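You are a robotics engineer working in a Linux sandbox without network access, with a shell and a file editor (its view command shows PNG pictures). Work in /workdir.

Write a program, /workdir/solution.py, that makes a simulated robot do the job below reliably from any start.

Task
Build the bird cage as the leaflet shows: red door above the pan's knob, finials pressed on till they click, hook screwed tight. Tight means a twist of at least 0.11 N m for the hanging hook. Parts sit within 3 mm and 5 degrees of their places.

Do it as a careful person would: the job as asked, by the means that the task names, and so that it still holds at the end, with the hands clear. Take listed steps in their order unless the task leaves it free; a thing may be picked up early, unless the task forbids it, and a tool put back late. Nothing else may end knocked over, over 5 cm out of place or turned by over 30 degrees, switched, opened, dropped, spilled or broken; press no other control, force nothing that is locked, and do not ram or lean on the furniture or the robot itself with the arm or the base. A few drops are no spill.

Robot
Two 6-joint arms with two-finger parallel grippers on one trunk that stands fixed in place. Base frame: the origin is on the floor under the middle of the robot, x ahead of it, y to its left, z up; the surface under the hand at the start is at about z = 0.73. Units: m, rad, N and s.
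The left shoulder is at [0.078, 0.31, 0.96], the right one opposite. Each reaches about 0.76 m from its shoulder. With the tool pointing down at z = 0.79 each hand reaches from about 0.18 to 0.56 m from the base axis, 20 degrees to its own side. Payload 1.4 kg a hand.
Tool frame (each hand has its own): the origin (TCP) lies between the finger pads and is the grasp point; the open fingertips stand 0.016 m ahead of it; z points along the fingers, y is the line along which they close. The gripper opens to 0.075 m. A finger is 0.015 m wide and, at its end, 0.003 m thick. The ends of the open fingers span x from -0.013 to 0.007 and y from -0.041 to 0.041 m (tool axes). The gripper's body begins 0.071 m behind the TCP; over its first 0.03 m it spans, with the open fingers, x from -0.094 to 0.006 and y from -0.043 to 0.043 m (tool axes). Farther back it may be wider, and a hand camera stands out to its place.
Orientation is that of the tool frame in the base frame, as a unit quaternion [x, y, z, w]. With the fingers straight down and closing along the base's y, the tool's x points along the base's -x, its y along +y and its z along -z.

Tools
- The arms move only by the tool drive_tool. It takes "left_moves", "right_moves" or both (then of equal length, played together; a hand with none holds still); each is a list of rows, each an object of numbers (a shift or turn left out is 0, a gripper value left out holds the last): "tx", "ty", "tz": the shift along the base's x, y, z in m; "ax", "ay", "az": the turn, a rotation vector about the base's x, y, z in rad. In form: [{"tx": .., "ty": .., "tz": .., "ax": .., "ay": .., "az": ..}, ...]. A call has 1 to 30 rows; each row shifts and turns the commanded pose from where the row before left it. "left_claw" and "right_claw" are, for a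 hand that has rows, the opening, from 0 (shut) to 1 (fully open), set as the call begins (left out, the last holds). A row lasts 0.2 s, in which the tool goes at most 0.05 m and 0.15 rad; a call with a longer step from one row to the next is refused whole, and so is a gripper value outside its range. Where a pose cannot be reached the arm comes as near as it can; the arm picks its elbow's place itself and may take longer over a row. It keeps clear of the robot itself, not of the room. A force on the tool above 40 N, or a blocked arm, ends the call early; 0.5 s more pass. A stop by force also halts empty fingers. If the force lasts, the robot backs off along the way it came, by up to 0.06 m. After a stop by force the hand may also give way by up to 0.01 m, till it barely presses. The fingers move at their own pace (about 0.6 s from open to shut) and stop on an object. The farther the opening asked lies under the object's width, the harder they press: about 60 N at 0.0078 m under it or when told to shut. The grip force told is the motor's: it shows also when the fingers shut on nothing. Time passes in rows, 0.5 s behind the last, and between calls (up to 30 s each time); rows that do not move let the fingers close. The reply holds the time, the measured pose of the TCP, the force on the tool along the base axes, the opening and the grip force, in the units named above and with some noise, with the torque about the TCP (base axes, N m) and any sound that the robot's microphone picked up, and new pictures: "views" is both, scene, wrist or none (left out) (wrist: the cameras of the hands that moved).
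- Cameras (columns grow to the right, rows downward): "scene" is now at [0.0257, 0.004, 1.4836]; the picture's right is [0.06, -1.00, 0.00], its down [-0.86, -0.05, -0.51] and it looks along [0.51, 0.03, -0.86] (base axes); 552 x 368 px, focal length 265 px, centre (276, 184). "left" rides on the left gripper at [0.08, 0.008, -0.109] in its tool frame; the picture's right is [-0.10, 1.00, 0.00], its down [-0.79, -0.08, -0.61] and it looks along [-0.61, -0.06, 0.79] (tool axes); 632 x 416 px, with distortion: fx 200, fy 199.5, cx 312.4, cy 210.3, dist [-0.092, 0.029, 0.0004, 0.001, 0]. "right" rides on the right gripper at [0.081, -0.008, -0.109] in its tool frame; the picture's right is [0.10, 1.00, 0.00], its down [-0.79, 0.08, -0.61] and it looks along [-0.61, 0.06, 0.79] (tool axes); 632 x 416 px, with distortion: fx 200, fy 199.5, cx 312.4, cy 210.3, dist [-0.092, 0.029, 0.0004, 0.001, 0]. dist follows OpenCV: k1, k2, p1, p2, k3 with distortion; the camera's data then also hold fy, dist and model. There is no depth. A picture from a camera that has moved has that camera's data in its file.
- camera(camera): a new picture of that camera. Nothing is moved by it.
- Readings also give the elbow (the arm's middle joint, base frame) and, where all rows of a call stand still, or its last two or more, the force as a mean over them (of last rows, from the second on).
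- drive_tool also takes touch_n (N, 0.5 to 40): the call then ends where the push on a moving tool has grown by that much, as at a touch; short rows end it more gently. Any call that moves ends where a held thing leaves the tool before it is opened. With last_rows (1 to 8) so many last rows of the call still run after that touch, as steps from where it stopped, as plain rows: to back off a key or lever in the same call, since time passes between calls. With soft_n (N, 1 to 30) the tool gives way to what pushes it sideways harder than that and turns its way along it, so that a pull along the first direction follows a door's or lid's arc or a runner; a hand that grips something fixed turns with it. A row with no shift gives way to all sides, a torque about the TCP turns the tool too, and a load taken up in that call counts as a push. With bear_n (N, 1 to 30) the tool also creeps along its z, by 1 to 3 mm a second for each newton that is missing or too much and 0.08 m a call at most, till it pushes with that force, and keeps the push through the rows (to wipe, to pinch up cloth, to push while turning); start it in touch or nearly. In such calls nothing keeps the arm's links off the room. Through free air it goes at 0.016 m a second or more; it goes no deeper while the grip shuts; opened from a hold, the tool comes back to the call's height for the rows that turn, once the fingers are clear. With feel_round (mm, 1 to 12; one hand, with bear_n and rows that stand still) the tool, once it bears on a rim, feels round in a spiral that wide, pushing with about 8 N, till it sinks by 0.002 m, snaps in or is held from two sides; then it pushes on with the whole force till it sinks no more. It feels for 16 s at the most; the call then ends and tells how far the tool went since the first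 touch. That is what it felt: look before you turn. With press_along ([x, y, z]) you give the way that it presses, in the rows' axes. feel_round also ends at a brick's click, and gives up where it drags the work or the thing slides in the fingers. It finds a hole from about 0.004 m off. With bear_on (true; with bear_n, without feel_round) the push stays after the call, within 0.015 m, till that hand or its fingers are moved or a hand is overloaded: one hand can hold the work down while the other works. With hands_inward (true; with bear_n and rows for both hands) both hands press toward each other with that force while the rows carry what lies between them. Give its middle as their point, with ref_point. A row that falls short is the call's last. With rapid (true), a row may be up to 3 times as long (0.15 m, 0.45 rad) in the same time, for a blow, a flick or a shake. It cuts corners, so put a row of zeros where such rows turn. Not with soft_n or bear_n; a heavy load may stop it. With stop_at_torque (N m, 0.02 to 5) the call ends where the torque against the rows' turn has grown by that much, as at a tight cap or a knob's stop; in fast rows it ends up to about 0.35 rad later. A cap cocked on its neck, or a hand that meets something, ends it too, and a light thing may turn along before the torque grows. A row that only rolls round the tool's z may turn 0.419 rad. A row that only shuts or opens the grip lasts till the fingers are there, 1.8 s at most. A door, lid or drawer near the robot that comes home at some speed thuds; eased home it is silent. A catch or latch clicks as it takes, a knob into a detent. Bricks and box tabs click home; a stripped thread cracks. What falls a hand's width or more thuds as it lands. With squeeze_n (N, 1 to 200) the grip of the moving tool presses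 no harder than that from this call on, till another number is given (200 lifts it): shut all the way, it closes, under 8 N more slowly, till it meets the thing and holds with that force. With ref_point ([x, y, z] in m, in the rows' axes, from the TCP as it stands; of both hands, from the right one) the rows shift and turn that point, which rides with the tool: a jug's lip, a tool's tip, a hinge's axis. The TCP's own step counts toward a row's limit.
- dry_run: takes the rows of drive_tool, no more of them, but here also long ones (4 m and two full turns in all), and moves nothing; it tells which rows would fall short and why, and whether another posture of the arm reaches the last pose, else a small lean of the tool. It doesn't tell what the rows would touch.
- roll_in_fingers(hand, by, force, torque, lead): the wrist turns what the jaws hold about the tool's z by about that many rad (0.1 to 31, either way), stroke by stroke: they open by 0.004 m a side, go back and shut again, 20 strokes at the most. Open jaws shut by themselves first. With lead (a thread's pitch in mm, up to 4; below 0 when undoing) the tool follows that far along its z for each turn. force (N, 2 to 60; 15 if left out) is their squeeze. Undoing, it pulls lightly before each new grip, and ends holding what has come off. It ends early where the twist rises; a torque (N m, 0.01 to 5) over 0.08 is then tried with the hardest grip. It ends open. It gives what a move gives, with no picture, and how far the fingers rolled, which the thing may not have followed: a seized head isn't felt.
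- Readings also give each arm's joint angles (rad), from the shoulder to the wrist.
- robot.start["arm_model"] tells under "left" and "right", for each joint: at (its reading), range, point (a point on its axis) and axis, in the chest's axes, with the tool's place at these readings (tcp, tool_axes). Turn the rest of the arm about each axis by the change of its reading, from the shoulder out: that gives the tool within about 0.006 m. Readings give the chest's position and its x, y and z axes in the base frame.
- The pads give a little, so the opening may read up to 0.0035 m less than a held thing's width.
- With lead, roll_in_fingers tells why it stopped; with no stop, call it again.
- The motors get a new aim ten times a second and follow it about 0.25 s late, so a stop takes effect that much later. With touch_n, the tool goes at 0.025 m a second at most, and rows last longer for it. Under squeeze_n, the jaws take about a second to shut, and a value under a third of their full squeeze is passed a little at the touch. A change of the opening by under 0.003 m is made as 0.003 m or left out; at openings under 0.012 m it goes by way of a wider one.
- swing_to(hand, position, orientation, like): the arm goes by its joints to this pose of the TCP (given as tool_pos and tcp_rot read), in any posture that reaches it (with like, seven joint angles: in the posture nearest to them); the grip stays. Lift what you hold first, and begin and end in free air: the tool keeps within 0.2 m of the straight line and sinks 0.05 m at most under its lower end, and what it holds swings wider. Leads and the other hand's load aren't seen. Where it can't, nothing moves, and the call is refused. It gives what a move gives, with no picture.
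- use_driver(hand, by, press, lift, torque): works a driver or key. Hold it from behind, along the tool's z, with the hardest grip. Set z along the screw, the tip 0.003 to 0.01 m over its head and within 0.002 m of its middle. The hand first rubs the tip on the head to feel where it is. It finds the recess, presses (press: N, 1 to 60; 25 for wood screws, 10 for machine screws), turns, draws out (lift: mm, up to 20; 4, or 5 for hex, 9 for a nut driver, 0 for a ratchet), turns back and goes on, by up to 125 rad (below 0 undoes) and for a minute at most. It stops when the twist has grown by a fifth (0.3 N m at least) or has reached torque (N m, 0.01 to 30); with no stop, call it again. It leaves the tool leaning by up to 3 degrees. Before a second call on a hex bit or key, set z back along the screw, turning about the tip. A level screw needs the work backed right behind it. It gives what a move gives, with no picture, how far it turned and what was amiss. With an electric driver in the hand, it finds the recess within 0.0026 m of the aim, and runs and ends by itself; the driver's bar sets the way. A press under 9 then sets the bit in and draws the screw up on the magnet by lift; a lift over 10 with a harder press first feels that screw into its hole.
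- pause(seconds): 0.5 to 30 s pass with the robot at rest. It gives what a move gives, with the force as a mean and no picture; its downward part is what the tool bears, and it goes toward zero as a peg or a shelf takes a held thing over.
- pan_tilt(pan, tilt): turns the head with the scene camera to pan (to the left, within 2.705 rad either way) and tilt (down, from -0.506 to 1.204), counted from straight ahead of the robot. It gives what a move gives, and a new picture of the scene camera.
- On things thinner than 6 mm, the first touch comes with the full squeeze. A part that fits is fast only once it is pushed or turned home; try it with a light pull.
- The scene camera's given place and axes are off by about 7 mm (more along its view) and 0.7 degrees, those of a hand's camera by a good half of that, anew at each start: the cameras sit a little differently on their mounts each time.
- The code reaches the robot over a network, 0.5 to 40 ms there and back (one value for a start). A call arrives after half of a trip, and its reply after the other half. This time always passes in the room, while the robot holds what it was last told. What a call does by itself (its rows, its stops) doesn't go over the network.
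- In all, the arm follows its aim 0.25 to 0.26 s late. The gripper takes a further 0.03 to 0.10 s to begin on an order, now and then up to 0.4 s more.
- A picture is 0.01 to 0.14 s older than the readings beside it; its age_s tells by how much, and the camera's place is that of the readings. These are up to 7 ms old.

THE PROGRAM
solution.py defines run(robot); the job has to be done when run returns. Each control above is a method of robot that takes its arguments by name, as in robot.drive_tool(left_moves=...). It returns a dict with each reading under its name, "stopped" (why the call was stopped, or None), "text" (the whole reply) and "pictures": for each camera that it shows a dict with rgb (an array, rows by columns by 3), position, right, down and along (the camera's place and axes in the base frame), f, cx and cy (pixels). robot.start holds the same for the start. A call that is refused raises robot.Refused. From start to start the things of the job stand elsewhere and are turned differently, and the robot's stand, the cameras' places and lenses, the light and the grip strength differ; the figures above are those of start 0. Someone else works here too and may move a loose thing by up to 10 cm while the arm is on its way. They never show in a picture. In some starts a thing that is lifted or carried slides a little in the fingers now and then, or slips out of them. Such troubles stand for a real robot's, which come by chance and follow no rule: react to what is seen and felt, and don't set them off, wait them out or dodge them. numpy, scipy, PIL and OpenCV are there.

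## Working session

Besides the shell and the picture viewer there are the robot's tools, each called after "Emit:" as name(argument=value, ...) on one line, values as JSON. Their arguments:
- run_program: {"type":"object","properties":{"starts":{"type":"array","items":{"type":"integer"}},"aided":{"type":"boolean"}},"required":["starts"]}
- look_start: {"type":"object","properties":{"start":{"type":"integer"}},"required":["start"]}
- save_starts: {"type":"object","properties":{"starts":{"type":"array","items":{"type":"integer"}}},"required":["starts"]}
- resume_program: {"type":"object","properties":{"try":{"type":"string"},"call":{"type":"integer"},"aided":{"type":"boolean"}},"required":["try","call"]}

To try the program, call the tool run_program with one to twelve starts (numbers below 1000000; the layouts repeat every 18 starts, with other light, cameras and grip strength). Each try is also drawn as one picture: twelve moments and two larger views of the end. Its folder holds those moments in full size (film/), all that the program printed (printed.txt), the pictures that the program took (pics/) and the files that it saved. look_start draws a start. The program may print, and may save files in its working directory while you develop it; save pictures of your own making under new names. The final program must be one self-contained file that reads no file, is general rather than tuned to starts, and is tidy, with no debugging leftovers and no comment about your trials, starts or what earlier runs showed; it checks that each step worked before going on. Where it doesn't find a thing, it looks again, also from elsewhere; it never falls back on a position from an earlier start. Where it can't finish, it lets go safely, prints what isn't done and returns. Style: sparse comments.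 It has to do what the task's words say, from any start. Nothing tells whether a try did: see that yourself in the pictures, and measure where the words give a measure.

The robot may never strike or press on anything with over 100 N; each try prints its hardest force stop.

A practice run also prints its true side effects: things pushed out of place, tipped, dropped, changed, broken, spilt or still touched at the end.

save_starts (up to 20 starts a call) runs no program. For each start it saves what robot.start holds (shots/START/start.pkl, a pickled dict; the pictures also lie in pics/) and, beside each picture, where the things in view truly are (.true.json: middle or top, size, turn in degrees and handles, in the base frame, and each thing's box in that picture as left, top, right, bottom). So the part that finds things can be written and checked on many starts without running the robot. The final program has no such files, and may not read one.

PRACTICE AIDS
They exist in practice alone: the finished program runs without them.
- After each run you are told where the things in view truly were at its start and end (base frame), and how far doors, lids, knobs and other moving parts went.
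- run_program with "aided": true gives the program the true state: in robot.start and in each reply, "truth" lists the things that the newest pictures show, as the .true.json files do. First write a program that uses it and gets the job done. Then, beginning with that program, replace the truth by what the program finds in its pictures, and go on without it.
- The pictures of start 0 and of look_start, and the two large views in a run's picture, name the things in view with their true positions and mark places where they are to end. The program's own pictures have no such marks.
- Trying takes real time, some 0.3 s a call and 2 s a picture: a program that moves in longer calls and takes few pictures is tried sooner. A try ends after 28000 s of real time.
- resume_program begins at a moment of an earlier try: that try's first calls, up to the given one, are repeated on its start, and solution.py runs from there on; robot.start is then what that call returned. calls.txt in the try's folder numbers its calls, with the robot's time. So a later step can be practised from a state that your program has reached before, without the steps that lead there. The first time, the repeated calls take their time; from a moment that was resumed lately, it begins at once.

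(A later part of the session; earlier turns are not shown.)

```bash
cd /workdir && ls -la . src dev && cat src/a_geo.py
```

```text
.:
total 40
drwxr-xr-x  9 agent agent 4096 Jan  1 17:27 .
drwxr-xr-x 22 root  root  4096 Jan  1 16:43 ..
drwxr-xr-x  3 agent agent 4096 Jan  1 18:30 dev
drwxr-xr-x  2 agent agent 4096 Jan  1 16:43 pics
drwxr-xr-x  8 agent agent 4096 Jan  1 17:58 runs
drwxr-xr-x 20 agent agent 4096 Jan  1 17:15 shots
-rw-r--r--  1 agent agent 1577 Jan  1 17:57 solution.py
drwxr-xr-x  2 agent agent 4096 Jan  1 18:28 src
drwxr-xr-x  3 agent agent 4096 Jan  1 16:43 start0
drwxr-xr-x  2 agent agent 4096 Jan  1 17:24 v

dev:
total 128
drwxr-xr-x 3 agent agent  4096 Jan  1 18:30 .
drwxr-xr-x 9 agent agent  4096 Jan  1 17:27 ..
drwxr-xr-x 2 agent agent  4096 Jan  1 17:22 __pycache__
-rw-r--r-- 1 agent agent  2206 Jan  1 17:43 armfit.py
-rw-r--r-- 1 agent agent  1937 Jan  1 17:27 ba0.py
-rw-r--r-- 1 agent agent  1198 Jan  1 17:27 ba1.py
-rw-r--r-- 1 agent agent  3752 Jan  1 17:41 ba2.py
-rw-r--r-- 1 agent agent 19073 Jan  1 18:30 ba3.pkl
-rw-r--r-- 1 agent agent   505 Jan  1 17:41 bashow.py
-rw-r--r-- 1 agent agent   651 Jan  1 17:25 crops.py
-rw-r--r-- 1 agent agent   309 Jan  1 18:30 dims.py
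-rw-r--r-- 1 agent agent  2853 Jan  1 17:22 ex.py
-rw-r--r-- 1 agent agent  1506 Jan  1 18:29 feas.py
-rw-r--r-- 1 agent agent   402 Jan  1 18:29 feas2.py
-rw-r--r-- 1 agent agent  1218 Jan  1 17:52 finger0.py
-rw-r--r-- 1 agent agent  3859 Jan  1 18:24 finger1.py
-rw-r--r-- 1 agent agent  2841 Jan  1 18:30 fit_small.py
-rw-r--r-- 1 agent agent  1109 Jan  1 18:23 fric.py
-rw-r--r-- 1 agent agent  1335 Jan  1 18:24 fric2.py
-rw-r--r-- 1 agent agent  2342 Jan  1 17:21 kin0.py
-rw-r--r-- 1 agent agent  2644 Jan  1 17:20 leaf.py
-rw-r--r-- 1 agent agent  4577 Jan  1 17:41 models0.py
-rw-r--r-- 1 agent agent   617 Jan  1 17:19 mont.py
-rw-r--r-- 1 agent agent  1366 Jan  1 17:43 ortho.py
-rw-r--r-- 1 agent agent  1148 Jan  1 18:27 ortho2.py
-rw-r--r-- 1 agent agent   461 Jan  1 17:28 pick.py
-rw-r--r-- 1 agent agent   559 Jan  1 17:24 show.py

src:
total 32
drwxr-xr-x 2 agent agent  4096 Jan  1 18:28 .
drwxr-xr-x 9 agent agent  4096 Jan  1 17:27 ..
-rw-r--r-- 1 agent agent  4981 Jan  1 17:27 a_geo.py
-rw-r--r-- 1 agent agent 11648 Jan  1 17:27 c_view.py
-rw-r--r-- 1 agent agent  3995 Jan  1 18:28 d_arm.py
import cv2
import numpy as np
from scipy.ndimage import gaussian_filter1d
from scipy.spatial import ConvexHull
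from scipy.spatial.transform import Rotation

MM = 0.001
EYE = np.eye(4)
UP = np.array([0.0, 0.0, 1.0])
DOWN = np.diag([-1.0, 1.0, -1.0])


# ---------------------------------------------------------------- rigid motions

def rot(v):
    return cv2.Rodrigues(np.asarray(v, float))[0]


def rotvec(R):
    return Rotation.from_matrix(R).as_rotvec()


def rx(deg):
    return rot([np.radians(deg), 0, 0])


def ry(deg):
    return rot([0, np.radians(deg), 0])


def rz(deg):
    return rot([0, 0, np.radians(deg)])


def pose(R=None, p=(0, 0, 0)):
    M = np.eye(4)
    if R is not None:
        M[:3, :3] = R
    M[:3, 3] = p
    return M


def shift(x, y, z):
    return pose(None, (x, y, z))


def inv(M):
    return pose(M[:3, :3].T, -M[:3, :3].T @ M[:3, 3])


def apply(M, P):
    return np.asarray(P, float) @ M[:3, :3].T + M[:3, 3]


def twist(v):
    return pose(rot(v[3:]), v[:3])


def untwist(M):
    return np.r_[M[:3, 3], rotvec(M[:3, :3])]


def skew(v):
    return np.array([[0, -v[2], v[1]], [v[2], 0, -v[0]], [-v[1], v[0], 0]])


def adjoint(M):
    A = np.zeros((6, 6))
    A[:3, :3] = A[3:, 3:] = M[:3, :3]
    A[:3, 3:] = skew(M[:3, 3]) @ M[:3, :3]
    return A


def unit(v):
    v = np.asarray(v, float)
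    return v / np.maximum(np.linalg.norm(v, axis=-1, keepdims=True), 1e-12)


def yaw_of(M):
    return np.degrees(np.arctan2(M[1, 0], M[0, 0]))


def tilt_of(M):
    return np.degrees(np.arccos(np.clip(M[2, 2], -1, 1)))


def wrap(deg, period=360):
    return (deg + period / 2) % period - period / 2


def between(A, B, t):
    return pose(rot(t * rotvec(B[:3, :3] @ A[:3, :3].T)) @ A[:3, :3], A[:3, 3] + t * (B[:3, 3] - A[:3, 3]))


# ---------------------------------------------------------------- meshes (built in mm)

ANY, WOOD, CANE, BRASS, IVORY, CHINA, STEEL, SLATE, BLACK, RED, BLUE, TABLE = range(12)


def loft(rings, stuff, closed=True):
    """Quads between counter-clockwise rings of points, listed from the bottom up."""
    rings = np.asarray(rings, float)
    stuffs = np.broadcast_to(stuff, len(rings) - 1)
    n = rings.shape[1]
    faces = [([a[i], a[(i + 1) % n], b[(i + 1) % n], b[i]], s)
             for a, b, s in zip(rings, rings[1:], stuffs) for i in range(n)]
    if closed:
        for ring, s in ((rings[0][::-1], stuffs[0]), (rings[-1], stuffs[-1])):
            faces += [([ring[0], ring[i], ring[i + 1], ring[min(i + 2, n - 1)]], s) for i in range(1, n - 1, 2)]
    return [faces]


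def rect(x0, x1, y0, y1, z):
    (x0, x1), (y0, y1) = sorted((x0, x1)), sorted((y0, y1))
    return [(x0, y0, z), (x1, y0, z), (x1, y1, z), (x0, y1, z)]


def box(x0, x1, y0, y1, z0, z1, stuff):
    return loft([rect(x0, x1, y0, y1, z0), rect(x0, x1, y0, y1, z1)], stuff)


def lathe(profile, stuff, at=(0, 0), n=20, closed=True):
    a = (np.arange(n) + 0.5) * 2 * np.pi / n
    return loft([np.c_[at[0] + r * np.cos(a), at[1] + r * np.sin(a), np.full(n, z)] for r, z in profile], stuff, closed)


def placed(solids, R=None, p=(0, 0, 0)):
    M = pose(R, p)
    return [[(apply(M, quad), s) for quad, s in faces] for faces in solids]


def rod(a, b, r, stuff, n=6):
    d = np.subtract(b, a, dtype=float)
    R = Rotation.align_vectors([d], [UP])[0].as_matrix()
    return placed(lathe([(r, 0), (r, np.linalg.norm(d))], stuff, n=n), R, a)


class Mesh:
    """Quads for ray casting and their edges. Edges of 'plain' solids only hide things."""

    def __init__(self, solids, plain=()):
        quads, stuffs, edges, sides = [], [], [], []
        for k, faces in enumerate(list(solids) + list(plain)):
            seen = {}
            for quad, stuff in faces:
                keys = [tuple(np.round(v, 4) + 0.0) for v in quad]
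                for i in range(4):
                    a, b = keys[i], keys[(i + 1) % 4]
                    if a != b and k < len(solids):
                        if (b, a) in seen:
                            edges.append((quad[i], quad[(i + 1) % 4]))
                            sides.append((seen[b, a], len(quads)))
                        seen[a, b] = len(quads)
                quads.append(quad)
                stuffs.append(stuff)
        self.quads = np.array(quads) * MM
        self.stuff = np.array(stuffs)
        q = self.quads
        cross = np.cross(q[:, 2] - q[:, 0], q[:, 3] - q[:, 1])
        self.area = np.linalg.norm(cross, axis=1) / 2
        self.normals = unit(cross)
        self.edges = np.array(edges).reshape(-1, 2, 3) * MM
        self.sides = np.array(sides, int).reshape(-1, 2)
        a, b = self.sides.T
        self.sharp = ((self.normals[a] * self.normals[b]).sum(1) < 0.45) | (self.stuff[a] != self.stuff[b])
        self.low, self.high = q.min((0, 1)), q.max((0, 1))
        self.corners = np.array([[x, y, z] for x in (self.low[0], self.high[0])
                                 for y in (self.low[1], self.high[1]) for z in (self.low[2], self.high[2])])
```

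```bash
cd /workdir && cat src/c_view.py && cat src/d_arm.py
```

```text
# ---------------------------------------------------------------- pictures

# log(R/G), log(G/B), log brightness against the table: means, then spreads
COLOURS = {
    WOOD: (0.62, 0.36, -0.35, 0.16, 0.16, 0.60),
    CANE: (0.12, 0.66, 0.30, 0.09, 0.20, 0.60),
    BRASS: (0.20, 1.15, 0.00, 0.12, 0.50, 0.60),
    IVORY: (0.01, 0.10, 0.55, 0.05, 0.08, 0.35),
    CHINA: (-0.01, -0.03, 0.35, 0.05, 0.08, 0.40),
    STEEL: (-0.07, -0.08, 0.15, 0.06, 0.08, 0.55),
    SLATE: (0.02, 0.02, -0.60, 0.07, 0.08, 0.50),
    BLACK: (-0.02, -0.05, -1.00, 0.08, 0.10, 0.45),
    RED: (1.30, 0.05, -0.45, 0.40, 0.25, 0.50),
    BLUE: (-0.15, -0.45, -0.40, 0.15, 0.25, 0.45),
    TABLE: (0.00, 0.00, -0.10, 0.05, 0.06, 0.40),
}
COLOUR_TABLE = np.array([(0, 0, 0, 9, 9, 9)] + [COLOURS[s] for s in sorted(COLOURS)], np.float32)


class Picture:
    def __init__(self, camera, data):
        self.camera = camera
        self.f = np.array([data['f'], data.get('fy', data['f'])], float)
        self.c = np.array([data['cx'], data['cy']]) - 0.5
        self.dist = np.asarray(data.get('dist', np.zeros(5)), float)
        axes = np.c_[data['right'], data['down'], data['along']]
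        self.read = pose(Rotation.from_matrix(axes).as_matrix(), data['position'])
        rgb = data['rgb'].astype(np.float32)
        self.size = np.array(rgb.shape[1::-1])
        self.rgb = rgb / self.table_grey(rgb)

    @staticmethod
    def table_grey(rgb):
        px = cv2.blur(rgb, (5, 5))[::4, ::4].reshape(-1, 3) + 1
        tone = np.log(px[:, :2] / px[:, 1:])
        lit = (px.mean(1) > 60) & (px.max(1) < 235)
        centre = np.zeros(2)
        for reach in (0.25, 0.12, 0.08):
            grey = lit & (np.abs(tone - centre).max(1) < reach)
            if grey.sum() < 50:
                return np.full(3, 110, np.float32)
            centre = np.median(tone[grey], 0)
        return (np.exp([centre[0], 0, -centre[1]]) * np.median(px[grey, 1])).astype(np.float32)

    def bend(self, xy):
        k1, k2, p1, p2, k3 = self.dist
        x, y = xy[..., 0], xy[..., 1]
        r2 = x * x + y * y
        g = 1 + r2 * (k1 + r2 * (k2 + r2 * k3))
        return np.stack([x * g + 2 * p1 * x * y + p2 * (r2 + 2 * x * x),
                         y * g + p1 * (r2 + 2 * y * y) + 2 * p2 * x * y], -1) * self.f + self.c

    def project(self, P):
        return self.bend(np.clip(P[..., :2] / np.maximum(P[..., 2:], 1e-4), -3, 3))

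    def inside(self, uv, margin=2):
        return ((uv >= margin) & (uv <= self.size - 1 - margin)).all(-1)

    def sample(self, uv, image=None):
        image = self.rgb if image is None else image
        flat = uv.reshape(-1, 2).astype(np.float32)
        n = len(flat)
        grid = np.zeros((n // 1024 + 1, 1024, 2), np.float32)
        grid.reshape(-1, 2)[:n] = flat
        out = cv2.remap(image, grid, None, cv2.INTER_LINEAR, borderMode=cv2.BORDER_REPLICATE)
        return out.reshape((-1,) + image.shape[2:])[:n].reshape(uv.shape[:-1] + image.shape[2:])


def tones(rgb):
    c = np.log(np.maximum(rgb, 0) + 0.04)
    return np.stack([c[..., 0] - c[..., 1], c[..., 1] - c[..., 2], np.log(np.maximum(rgb.mean(-1), 0) + 0.04)], -1)


def likeness(tone, stuff):
    """0 to 1: how well a colour suits a material."""
    t = COLOUR_TABLE[stuff]
    d2 = (((tone - t[..., :3]) / t[..., 3:]) ** 2).sum(-1)
    return 1 / (1 + (d2 / 7) ** 2)


def cast(xy, bodies):
    """First hit of each ray (x, y, 1) on bodies [(mesh, pose in the camera)]: depth, body, material, normal."""
    n = len(xy)
    depth, body, stuff, normal = np.full(n, 9.0), np.full(n, -1), np.zeros(n, int), np.zeros((n, 3))
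    rays = np.c_[xy, np.ones(n)]
    for k, (mesh, M) in enumerate(bodies):
        c = apply(M, mesh.corners)
        if c[:, 2].max() < 0.005:
            continue
        near = np.arange(n)
        if c[:, 2].min() > 0.005:
            c = c[:, :2] / c[:, 2:]
            near = np.flatnonzero(((xy >= c.min(0)) & (xy <= c.max(0))).all(1))
        if not len(near):
            continue
        N = mesh.normals @ M[:3, :3].T
        Q = apply(M, mesh.quads)
        d = (N * Q[:, 0]).sum(1)
        front = np.flatnonzero(d < 0)
        if not len(front):
            continue
        walls = np.cross(np.roll(Q[front], -1, 1), Q[front]).transpose(1, 2, 0).astype(np.float32)
        for part in np.array_split(near, len(near) * len(front) // 400000 + 1):
            r = rays[part].astype(np.float32)
            hit = r @ walls[0] >= 0
            for w in walls[1:]:
                hit &= r @ w >= 0
            i, f = np.nonzero(hit)
            i, f = part[i], front[f]
            t = d[f] / np.minimum((rays[i] * N[f]).sum(1), -1e-9)
            order = np.argsort(-t)
            order = order[t[order] < depth[i[order]]]
            i, f = i[order], f[order]
            depth[i], body[i], stuff[i], normal[i] = t[order], k, mesh.stuff[f], N[f]
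    return depth, body, stuff, normal


class Outline:
    """Points along the visible edges of some bodies, and what the picture shows across each."""

    def __init__(self, pic, bodies, wanted, spacing=3.0):
        found = [self.sample_edges(pic, k, *bodies[k], spacing) for k in wanted]
        body, edge, along, P, D = (np.concatenate(a) for a in zip(*found))
        xy = P[:, :2] / P[:, 2:]
        tangent = unit(D[:, :2] - xy * D[:, 2:])
        across = tangent[:, ::-1] * (1, -1) / pic.f[0]
        n = len(P)
        steps = (-0.15, 0.15, -1.8, 1.8)
        depth, owner, stuff, normal = (a.reshape((4, n) + a.shape[1:]) for a in
                                       cast(np.concatenate([xy + s * across for s in steps]), bodies))
        slack = 0.0004 + 0.008 * P[:, 2]
        own = (np.abs(depth[:2] - P[:, 2]) < slack) & (owner[:2] == body)
        shown = own.any(0) & (depth[:2].min(0) > P[:, 2] - slack)
        crease = (normal[0] * normal[1]).sum(1) < 0.8
        self.step = (stuff[0] != stuff[1])
        real = self.step | crease | (np.abs(depth[0] - depth[1]) > 0.004)
        alone = (stuff[0] == stuff[2]) & (stuff[1] == stuff[3])
        for a, b in ((0, 2), (1, 3)):
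            alone &= self.step | ((normal[a] * normal[b]).sum(1) > 0.8)
        keep = shown & real & alone
        self.pic, self.step = pic, self.step[keep]
        self.body, self.edge, self.along, self.P = body[keep], edge[keep], along[keep], P[keep]
        self.stuff = stuff[:2, keep]
        xy, tangent = xy[keep], tangent[keep]
        self.uv = pic.bend(xy)
        self.tangent = unit(pic.bend(xy + 1e-4 * tangent) - self.uv)
        self.normal = self.tangent[:, ::-1] * (1, -1)
        # pixels across the edge per metre that the point moves in the camera's frame
        g = np.stack([((pic.project(self.P + 1e-5 * e) - self.uv) * self.normal).sum(1) for e in np.eye(3)], 1) / 1e-5
        self.gain = np.c_[g, np.cross(self.P, g)]

    @staticmethod
    def sample_edges(pic, k, mesh, M, spacing):
        eye = inv(M)[:3, 3]
        facing = ((eye - mesh.edges[:, :1]) * mesh.normals[mesh.sides]).sum(2) > 0
        index = np.flatnonzero(np.where(mesh.sharp, facing.any(1), facing[:, 0] != facing[:, 1]))
        E = apply(M, mesh.edges[index])
        far = np.linalg.norm(E, axis=2)
        angle = np.linalg.norm(E[:, 0] / far[:, :1] - E[:, 1] / far[:, 1:], axis=1)
        count = np.floor(angle * pic.f[0] / spacing + (index * 0.618) % 1).astype(int)
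        row = np.repeat(np.arange(len(index)), count)
        s = (np.arange(len(row)) - np.repeat(np.cumsum(count) - count, count) + 0.5) / count[row]
        t = s * far[row, 0] / (s * far[row, 0] + (1 - s) * far[row, 1])
        D = E[row, 1] - E[row, 0]
        P = E[row, 0] + t[:, None] * D
        ok = (P[:, 2] > 0.015) & pic.inside(pic.project(P), 4)
        return np.full(ok.sum(), k), index[row][ok], t[ok], P[ok], D[ok]

    def scan(self, reach, keep=5):
        """Colour steps within reach pixels of each point: their offsets and how well they suit the model."""
        s = np.arange(-2 * int(reach + 4), 2 * int(reach + 4) + 1) / 2
        line = self.uv[:, None] + s[:, None] * self.normal[:, None]
        colour = sum(self.pic.sample(line + t * self.tangent[:, None]) for t in (-1.2, 0, 1.2)) / 3
        slope = gaussian_filter1d(colour, 1.5, axis=1, order=1) * 2
        grey = slope.mean(2)
        power = np.sqrt(grey ** 2 + 4 * ((slope - grey[..., None]) ** 2).mean(2))
        mid, left, right = power[:, 5:-5], power[:, 4:-6], power[:, 6:-4]
        tone = tones(gaussian_filter1d(colour, 1.0, axis=1))
        before, after = tone[:, 1:-9], tone[:, 9:-1]
        a, b = self.stuff[0][:, None], self.stuff[1][:, None]
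        fit = likeness(before, a) * likeness(after, b)
        for side, other, stuff, beyond in ((before, after, a, b), (after, before, b, a)):
            fit *= np.where(beyond == ANY, 1 - 0.8 * np.minimum(likeness(other, stuff) / likeness(side, stuff), 1), 1)
        contrast = mid / (colour[:, 5:-5].mean(2) + 0.25)
        score = fit * contrast ** 2 / (contrast ** 2 + 0.035 ** 2) * ((mid > left) & (mid >= right))
        score *= self.pic.inside(line[:, 5:-5])
        offset = s[5:-5] + 0.25 * (right - left) / np.maximum(2 * mid - left - right, 1e-6)
        best = np.argsort(-score, 1)[:, :keep]
        self.score = np.take_along_axis(score, best, 1)
        self.offset = np.where(self.score > 0, np.take_along_axis(offset, best, 1), 99)

    def pull(self, moved, sigma):
        """Soft matches for points that have moved by so many pixels: target offsets and weights."""
        sigma = np.broadcast_to(sigma, moved.shape)[:, None]
        w = self.score * np.exp(-0.5 * ((self.offset - moved[:, None]) / sigma) ** 2)
        total = w.sum(1)
        return (w * self.offset).sum(1) / np.maximum(total, 1e-9), total / (total + 0.15)

    def merit(self, moved, sigma):
        w = self.score * np.exp(-0.5 * ((self.offset - moved[..., None]) / sigma) ** 2)
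        return np.log1p(w.max(-1) / 0.15)

    def settle(self, A, z, sigmas, noise=2.0):
        """Robust fit of whitened unknowns z, which move the points by A z pixels."""
        for sigma in sigmas:
            target, w = self.pull(A @ z, sigma)
            w = w / (noise * max(sigma, 1)) ** 2
            z = np.linalg.solve((A.T * w) @ A + np.eye(len(z)), (A.T * w) @ target)
        return z

    def search(self, A, tries=4000):
        """Like settle, but from the best of many guesses drawn from the prior."""
        pick = np.random.default_rng(0).permutation(len(A))[:400]
        _, size, modes = np.linalg.svd(A[pick], full_matrices=False)
        spread = size / np.sqrt(len(pick))
        modes = modes[:max(1, min(8, (spread > 0.7).sum()))]
        sigma = float(np.clip(spread[0] / 5, 1.2, 3.5))
        grid = np.arange(-70, 71, dtype=float)
        table = self.merit(grid[:, None] + np.zeros(len(A)), sigma).T[pick].astype(np.float32)
        rng, B = np.random.default_rng(1), A[pick] @ modes.T
        Z = rng.normal(size=(tries, len(modes))) * 1.2
        Z[0] = 0
        for jitter in (0.35, 0.15, 0):
            cell = np.clip(np.rint(Z @ B.T).astype(int) + 70, 0, 140)
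            value = table[np.arange(len(pick)), cell].sum(1) * 0.15 - 0.5 * (Z ** 2).sum(1)
            Z = Z[np.argsort(-value)[:60]]
            if jitter:
                Z = np.r_[Z, np.repeat(Z, 25, 0) + rng.normal(size=(25 * len(Z), len(modes))) * jitter]
        starts = [np.zeros(A.shape[1])] + [z @ modes for z in Z[:1]] + [z @ modes for z in Z[5::12]]
        ends = [self.settle(A, z, (sigma, sigma, 2, 1.5, 1.2)) for z in starts]
        weight = 0.15 * len(pick) / len(A)
        return max(ends, key=lambda z: self.merit(A @ z, 1.2).sum() * weight - 0.5 * z @ z)


# ---------------------------------------------------------------- arm kinematics

UPPER, FORE, WRIST, CRANK = 0.264, 0.2523, 0.0739, 0.24
WRIST_TO_TCP = np.array([0.0445, 0.0, 0.166])
JOINT_LOW = np.array([-1.7, -1.5, 0.37, -1.536, -1.4, -2.059])
JOINT_HIGH = np.array([1.7, 2.0, 2.85, 1.536, 1.4, 2.059])


class Chain:
    """Joints: azimuth, shoulder, elbow, wrist pitch, wrist yaw, roll. Works on stacks of poses."""

    def __init__(self, start, side):
        points = np.array(start['arm_model'][side]['point'])
        self.foot = np.r_[points[0, :2], points[1, 2]] + start['chest position']
        self.sign = 1 if side == 'right' else -1

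    def joints(self, reading):
        q, s = np.array(reading), self.sign
        return np.array([s * q[0], q[1], q[3], q[4], s * (np.pi / 2 - q[5]), s * q[6]])

    def frames(self, q):
        """Tool poses, and a point on each joint's axis with that axis."""
        a, shoulder, elbow, pitch, yaw, roll = np.moveaxis(np.asarray(q, float)[..., None], -2, 0)
        out = np.concatenate([np.cos(a), np.sin(a), 0 * a], -1)
        left = np.cross(UP, out)

        def lean(angle):
            return out * np.sin(angle) + UP * np.cos(angle)

        S = self.foot + 0.02 * out
        E = S + UPPER * lean(shoulder)
        P = E + FORE * lean(shoulder + elbow - CRANK)
        ahead, pivot = lean(shoulder + elbow + pitch), lean(shoulder + elbow + pitch + np.pi / 2)
        W = P + WRIST * ahead
        z = ahead * np.cos(yaw) + left * np.sin(yaw)
        x = pivot * np.cos(roll) + np.cross(z, pivot) * np.sin(roll)
        T = np.zeros(z.shape[:-1] + (4, 4))
        T[..., :3, :3] = np.stack([x, np.cross(z, x), z], -1)
        T[..., :3, 3] = W + T[..., :3, :3] @ WRIST_TO_TCP
        T[..., 3, 3] = 1
        points = np.stack([self.foot + 0 * S, S, E, P, W, W], -2)
        return T, points, np.stack([UP + 0 * S, left, left, left, -pivot, z], -2)

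    def tool(self, q):
        return self.frames(q)[0]

    def solve(self, T):
        """Joint angles for tool poses; NaN beyond the arm's length."""
        x, z = T[..., :3, 0], T[..., :3, 2]
        W = T[..., :3, 3] - T[..., :3, :3] @ WRIST_TO_TCP - self.foot
        a = np.arctan2(W[..., 1], W[..., 0])
        out = np.stack([np.cos(a), np.sin(a), 0 * a], -1)
        lean = np.arctan2((z * out).sum(-1), z[..., 2]) % (2 * np.pi)
        yaw = np.arcsin(np.clip((z * np.cross(UP, out)).sum(-1), -1, 1))
        pivot = out * np.cos(lean)[..., None] - UP * np.sin(lean)[..., None]
        roll = np.arctan2((np.cross(pivot, x) * z).sum(-1), (pivot * x).sum(-1))
        r, h = (W * out).sum(-1) - 0.02 - WRIST * np.sin(lean), W[..., 2] - WRIST * np.cos(lean)
        c = (r * r + h * h - UPPER ** 2 - FORE ** 2) / (2 * UPPER * FORE)
        bend = np.where(np.abs(c) <= 1, np.arccos(np.clip(c, -1, 1)), np.nan)
        shoulder = np.arctan2(r, h) - np.arctan2(FORE * np.sin(bend), UPPER + FORE * np.cos(bend))
        return np.stack([a, shoulder, bend + CRANK, lean - shoulder - bend - CRANK, yaw, roll], -1)

    def jacobian(self, q):
        """Twist of the tool, in its own frame, per radian of each joint."""
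        T, points, axes = self.frames(q)
        return np.r_[T[:3, :3].T @ np.cross(axes, T[:3, 3] - points).T, T[:3, :3].T @ axes.T]

    def gravity(self, q, load):
        """Rough torque on each joint from the links and from a load (kg) at the tool."""
        T, points, axes = self.frames(q)
        centres = np.array([points[1:3].mean(0), points[2:4].mean(0), points[3], apply(T, (-0.035, 0, -0.11)), T[:3, 3]])
        weights = np.outer([1.5, 1.0, 0.5, 0.9, load], -9.8 * UP)
        borne = np.array([1, 2, 3, 5, 5]) >= np.arange(6)[:, None]
        return ((np.cross(centres - points[:, None], weights) * axes[:, None]).sum(2) * borne).sum(1)


def joint_room(q):
    """How far joint angles are from their limits (rad); -1 where there is no solution."""
    return np.nan_to_num(np.minimum(q - JOINT_LOW, JOINT_HIGH - q).min(-1), nan=-1.0)
```

```bash
cd /workdir && cat dev/models0.py && cat dev/finger1.py | head -80
```

```text
# parametric models for offline measuring
D=dict(
 b_hx=103,b_hy=83,b_h=46,b_ix=77,b_iy=59,b_floor=6,b_slot=22,b_px=90,b_py=70,b_hole=6.3,b_lx=70,b_lz0=24,b_lz1=30,
 p_hx=75,p_y0=-70,p_y1=70,p_h=13,p_t=1.5,p_bx=85,p_bt=5,p_bz0=-3,p_bz1=16,p_kx=10,p_ky=-95,p_kz0=0,p_kz1=14,
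 g_hx=76,g_hy=58,g_t=5,g_fx=8,g_fy=8,g_bw=2,g_bp=12.5,g_bz=5,g_cx=42,g_ro=21,g_ri=17.5,g_z0=9,g_z1=18,g_rd=20,
 r_hx=103,r_hy=83,r_t=6,r_px=77,r_py=59,r_ap=38,r_br=14,r_bz=47,r_sr=3,r_sz=59,r_hr=5,
 c_r0=15,c_r1=16.5,c_r2=17.5,c_z1=27,c_h=30,c_ri=15.5,c_b0=20,c_b1=24,
 o_w=11,o_g=3.75,o_c=5.5,o_z0=25,o_z1=169,o_pr=4,o_pz=188,o_h=193,o_pt=2,o_tw=5.8,
 l_hx=83.5,s_hx=63.5,n_t=3,n_h=139,n_st=13,n_top=12,n_bot=12,n_m0=88,n_m1=96,n_mt=2.5,
 s_cx=25,s_cw=8,s_ci=5.5,s_cy=15,s_z0=84,s_z1=88,s_z2=98,
 e_r=5,e_l=86,
 f_r=8.5,f_z1=15,f_rn=6,f_zn=17.5,f_rb=8,f_zb=22,f_h=33,
 h_r=12,h_z=14,h_z2=18,h_cz=41,h_R=14,h_w=1.8,
 k_hx=104,k_hy=20,k_h=31,
 t_hx=112,t_hy=22,t_h=6,
 q_hx=62,q_hy=36,q_h=6,q_w=10,q_z=21,q_n=6,q_p=20,
 a_hx=80,a_hy=96,a_h=8,a_g=4,a_w=10,a_z=33,a_p=52,n_bp=13,n_br=1.4,s_bp=12,
)
def build(D):
    globals().update(D); M={}
    s=box(-b_hx,b_hx,-b_hy,b_hy,0,b_floor,WOOD)+box(-b_ix,b_ix,b_iy,b_hy,b_floor,b_h,WOOD)+box(-b_ix,b_ix,-b_hy,-b_iy,b_slot,b_h,WOOD)
    for a in (-1,1):
        s+=box(a*b_ix,a*(b_px-b_hole),-b_hy,b_hy,b_floor,b_h,WOOD)+box(a*(b_px+b_hole),a*b_hx,-b_hy,b_hy,b_floor,b_h,WOOD)
        for y0,y1 in ((-b_hy,-b_py-b_hole),(b_hole-b_py,b_py-b_hole),(b_py+b_hole,b_hy)):
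            s+=box(a*(b_px-b_hole),a*(b_px+b_hole),y0,y1,b_floor,b_h,WOOD)
        s+=box(a*b_lx,a*b_ix,-b_iy,b_iy,b_lz0,b_lz1,WOOD)
    M['base']=Mesh(s)
    s=loft([rect(-p_hx,p_hx,p_y0,p_y1,0),rect(-p_hx,p_hx,p_y0,p_y1,p_h),rect(p_t-p_hx,p_hx-p_t,p_y0+.01,p_y1-p_t,p_h),rect(p_t-p_hx,p_hx-p_t,p_y0+.01,p_y1-p_t,p_t)],STEEL)
    s+=box(-p_bx,p_bx,p_y0-p_bt,p_y0+.1,p_bz0,p_bz1,WOOD)+box(-p_kx,p_kx,p_ky,p_y0-p_bt,p_kz0,p_kz1,BRASS)
    M['pan']=Mesh(s)
    s=[]
    for a in (-1,1):
        s+=box(a*(g_hx-g_fx),a*g_hx,-g_hy,g_hy,0,g_t,CANE)+box(g_fx-g_hx,g_hx-g_fx,a*(g_hy-g_fy),a*g_hy,0,g_t,CANE)
        s+=lathe([(g_ro,g_z0),(g_ro,g_z1),(g_ri,g_z1),(g_ri,g_z0)],WOOD,(a*g_cx,0),closed=False)+lathe([(g_rd,g_t),(g_rd,g_z0)],CANE,(a*g_cx,0))
    for i in range(-3,4): s+=box(g_fx-g_hx,g_hx-g_fx,i*g_bp-g_bw,i*g_bp+g_bw,0,g_bz,CANE)
    M['grate']=Mesh(s)
    s=box(-r_hx,r_hx,-r_hy,r_hy,0,r_t,WOOD)+loft([rect(-r_px,r_px,-r_py,r_py,r_t),rect(-10,10,-8,8,r_ap)],CANE)+lathe([(r_br,30),(r_br,r_bz)],WOOD)+lathe([(r_sr,r_bz),(r_sr,r_sz)],BRASS,n=10)
    for a in (-1,1):
        for b in (-1,1): s+=lathe([(r_hr,r_t),(r_hr,r_t+.1)],ANY,(a*b_px,b*b_py),n=12)
    M['roof']=Mesh(s)
    rr=lambda z:c_r0+(c_r1-c_r0)*z/c_z1
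    M['cup']=Mesh(lathe([(c_r0,0),(rr(c_b0),c_b0),(rr(c_b1),c_b1),(c_r1,c_z1),(c_r2,c_z1),(c_r2,c_h),(c_ri,c_h),(c_r0-2,2)],[CHINA,BLUE]+[CHINA]*5,n=24))
    s=box(-o_c,o_c,-o_c,o_c,o_z0,o_z1,WOOD)+box(-o_tw,o_tw,-o_tw,o_tw,0,o_z0,WOOD)+lathe([(o_pr,o_z1),(o_pr,o_pz),(o_pt,o_h)],CANE,n=14)
    for a in (-1,1):
        for b in (-1,1): s+=box(a*o_g,a*o_w,b*o_g,b*o_w,o_z0,o_z1,WOOD)
    M['post']=Mesh(s)
    def panel(hx):
        return box(-hx,n_st-hx,-n_t,n_t,0,n_h,CANE)+box(hx-n_st,hx,-n_t,n_t,0,n_h,CANE)+box(n_st-hx,hx-n_st,-n_t,n_t,n_h-n_top,n_h,CANE)+box(n_st-hx,hx-n_st,-n_t,n_t,0,n_bot,CANE)+box(n_st-hx,hx-n_st,-n_mt,n_mt,n_m0,n_m1,CANE)
    M['long']=Mesh(panel(l_hx)); s=panel(s_hx)
    for a in (-1,1):
        s+=box(a*s_cx-s_cw,a*s_cx+s_cw,n_t,s_cy,s_z0,s_z1,WOOD)
        for b in (-1,1): s+=box(a*s_cx+b*s_ci,a*s_cx+b*s_cw,n_t,s_cy,s_z1,s_z2,WOOD)
    M['short']=Mesh(s)
    M['perch']=Mesh(placed(lathe([(e_r,-e_l),(e_r,e_l)],CANE,n=16),ry(90)))
    M['finial']=Mesh(lathe([(f_r,0),(f_r,f_z1),(f_rn,f_zn),(f_rb,f_zb),(f_rb*.8,f_zb+.5*(f_h-f_zb)),(f_rb*.2,f_h)],IVORY,n=16))
    s=lathe([(h_r,0),(h_r,h_z),(2,h_z2)],BRASS,n=8)
    pts=[(0,0,h_z2),(0,0,h_cz-h_R-2)]+[(h_R*np.cos(a),0,h_cz+h_R*np.sin(a)) for a in np.radians(np.linspace(-50,180,9))]
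    for a,b in zip(pts,pts[1:]): s+=rod(a,b,h_w,BRASS)
    M['hook']=Mesh(s)
    M['block']=Mesh(box(-k_hx,k_hx,-k_hy,k_hy,0,k_h,SLATE))
    M['strip']=Mesh(box(-t_hx,t_hx,-t_hy,t_hy,0,t_h,SLATE))
    s=box(-q_hx,q_hx,-q_hy,q_hy,0,q_h,SLATE)
    for a in (-1,1):
        for y0,y1 in ((-q_hy,-q_p-q_n),(q_n-q_p,q_p-q_n),(q_p+q_n,q_hy)): s+=box(a*q_hx,a*(q_hx-q_w),y0,y1,q_h,q_z,SLATE)
    M['rest']=Mesh(s)
    s=box(-a_hx,a_hx,-a_hy,a_hy,0,a_h,SLATE)
    for i in range(4):
        for a in (-1,1): s+=box(-a_hx,a_hx,(i-1.5)*a_p+a*a_g,(i-1.5)*a_p+a*a_w,a_h,a_z,SLATE)
    M['rack']=Mesh(s)
    return M
exec(open('/workdir/dev/ba0.py').read().split("if __name__")[0])
np.set_printoptions(suppress=True,linewidth=170,precision=2)
def mount(h):
    s=1 if h=='left' else -1
    R=np.array([[-.097*s,.995,0],[-.788,-.077*s,-.611],[-.608,-.059*s,.791]]).T
    return pose(Rotation.from_matrix(R).as_matrix(),(0.080,.0078*s,-.1096))
F=dict(z0=16,a0=-4.2,b0=4,t0=2.5, a1=-9.5,b1=5.5,t1=3.5, z2=-10,a2=-25.5,b2=7,t2=7.5, z3=-46,a3=-47,b3=8,t3=21, z4=-62,a4=-58,b4=9,t4=24,y=0.5)
def finger(F,s):
    globals().update(F)
    rings=[[(a,y,z),(b,y,z),(b,y+t,z),(a,y+t*k,z)] for z,a,b,t,k in ((z4,a4,b4,t4,.3),(z3,a3,b3,t3,.3),(z2,a2,b2,t2,.4),(12,a1,b1,t1,.7),(z0,a0,b0,t0,.7))]
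    rings=np.array(rings,float)
    if s<0: rings=rings[:,::-1]*(1,-1,1)
    tri=[[(t,m) for q,m in loft(rings,BLACK)[0] for t in ([q[0],q[1],q[2],q[2]],[q[0],q[2],q[3],q[3]])]]
    return Mesh(tri,box(-90,b4,0,s*t4,-73,z4-.1,BLACK))
BODY=Mesh([],box(-94,8,-44,44,-84,-71,BLACK)+box(-50,11,-22,22,-75,-58,BLACK)+lathe([(31,-200),(31,-80)],BLACK,(-44.5,0),n=12))
def bodies(v,Ms):
    C=inv(v['C'])
    return [(Ms[0],C@shift(0,-v['w']/2,0)),(Ms[1],C@shift(0,v['w']/2,0)),(BODY,C)]
if __name__=='__main__':
    G=[]
    for s in range(18):
        st=pickle.load(open(f'shots/{s}/start.pkl','rb'))
        for h in ('left','right'):
            G.append(dict(h=h,C=mount(h),V=[(Picture(h,st['pictures'][h]),st[h+'_gripper_width'],st['pictures'][h]['rgb'])]))
    L=pickle.load(open('runs/005_start1/log.pkl','rb'))
    for k,h in enumerate(('left','right')):
        G[2+k]['V']+=[(Picture(h,L[i][2]['pictures'][h]),L[i][2][h+'_gripper_width'],L[i][2]['pictures'][h]['rgb']) for i in (108,109,110,111,112,117,126)]
    del L
    keys=list(F); sd=np.array([.0025]*3+[.005]*3); F0=dict(F)
    for it,sg in enumerate((4,3,3,2,2,1.5,1.5,1,1,1,.8,.8)):
        Ms=[finger(F,s) for s in (-1,1)]
        dE=[[(finger({**F,k:F[k]+.05},s).edges-M.edges)/.05 for k in keys] for s,M in zip((-1,1),Ms)]
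        N=6*len(G)+len(keys); H=np.zeros((N,N)); g=np.zeros(N); tot=rs=0
        for gi,Gr in enumerate(G):
            for pic,w,raw in Gr['V']:
                B=bodies(dict(C=Gr['C'],w=w),Ms); o=Outline(pic,B,(0,1),1.5); o.scan(18 if it<2 else 2.5*sg+1); o.score*=o.step[:,None]
                if it<2 and len(Gr['V'])==1 or it==0:
                    A=-o.gain*sd; z=o.search(A,1500); t,wt=o.pull(A@z,2.)
                else: t,wt=o.pull(np.zeros(len(o.uv)),sg)
                wt=wt/(sg*2)**2; J=np.zeros((len(t),N)); J[:,6*gi:6*gi+6]=-o.gain
                for b in (0,1):
                    s=np.flatnonzero(o.body==b); gl=o.gain[s,:3]@B[b][1][:3,:3]
                    for j,e in enumerate(dE[b]):
                        ee=e[o.edge[s]]; J[s,6*len(G)+j]=(gl*(ee[:,0]*(1-o.along[s,None])+ee[:,1]*o.along[s,None])).sum(1)
                H+=(J.T*wt)@J; g+=(J.T*wt)@t; tot+=wt.sum(); rs+=(wt*t*t).sum()
        pr=np.r_[np.tile(sd,len(G)),[.3 if k in('z0','y') else 4 for k in keys]]
        mean=np.r_[np.concatenate([untwist(inv(x['C'])@mount(x['h'])) for x in G]),[F0[k]-F[k] for k in keys]]
        Hp=H+np.diag(1/pr**2); x=np.linalg.solve(Hp,g+mean/pr**2); S=np.sqrt(np.diag(np.linalg.inv(Hp)))
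        for gi,Gr in enumerate(G): Gr['C']=Gr['C']@twist(x[6*gi:6*gi+6])
        for j,k in enumerate(keys): F[k]+=x[6*len(G)+j]
        print(it,round(tot*(2*sg)**2),np.sqrt(rs/tot).round(3))
    print('  '.join(f'{k}={F[k]:.1f}({S[6*len(G)+j]:.1f})' for j,k in enumerate(keys)))
    E=np.array([untwist(inv(mount(x['h']))@x['C']) for x in G])*1000; print('mean',E.mean(0),'sd',E.std(0)); print(E[:6])
    Ms=[finger(F,s) for s in (-1,1)]; ims=[]
    for Gr,k in ((G[0],0),(G[1],0),(G[2],2),(G[3],3),(G[10],0),(G[21],0)):
        pic,w,raw=Gr['V'][k]; o=Outline(pic,bodies(dict(C=Gr['C'],w=w),Ms),(0,1),3)
        ims.append(draw(pic,raw,o,3)[150:780,500:1450])
    mont(ims,2,'v/a.png',.9)
```

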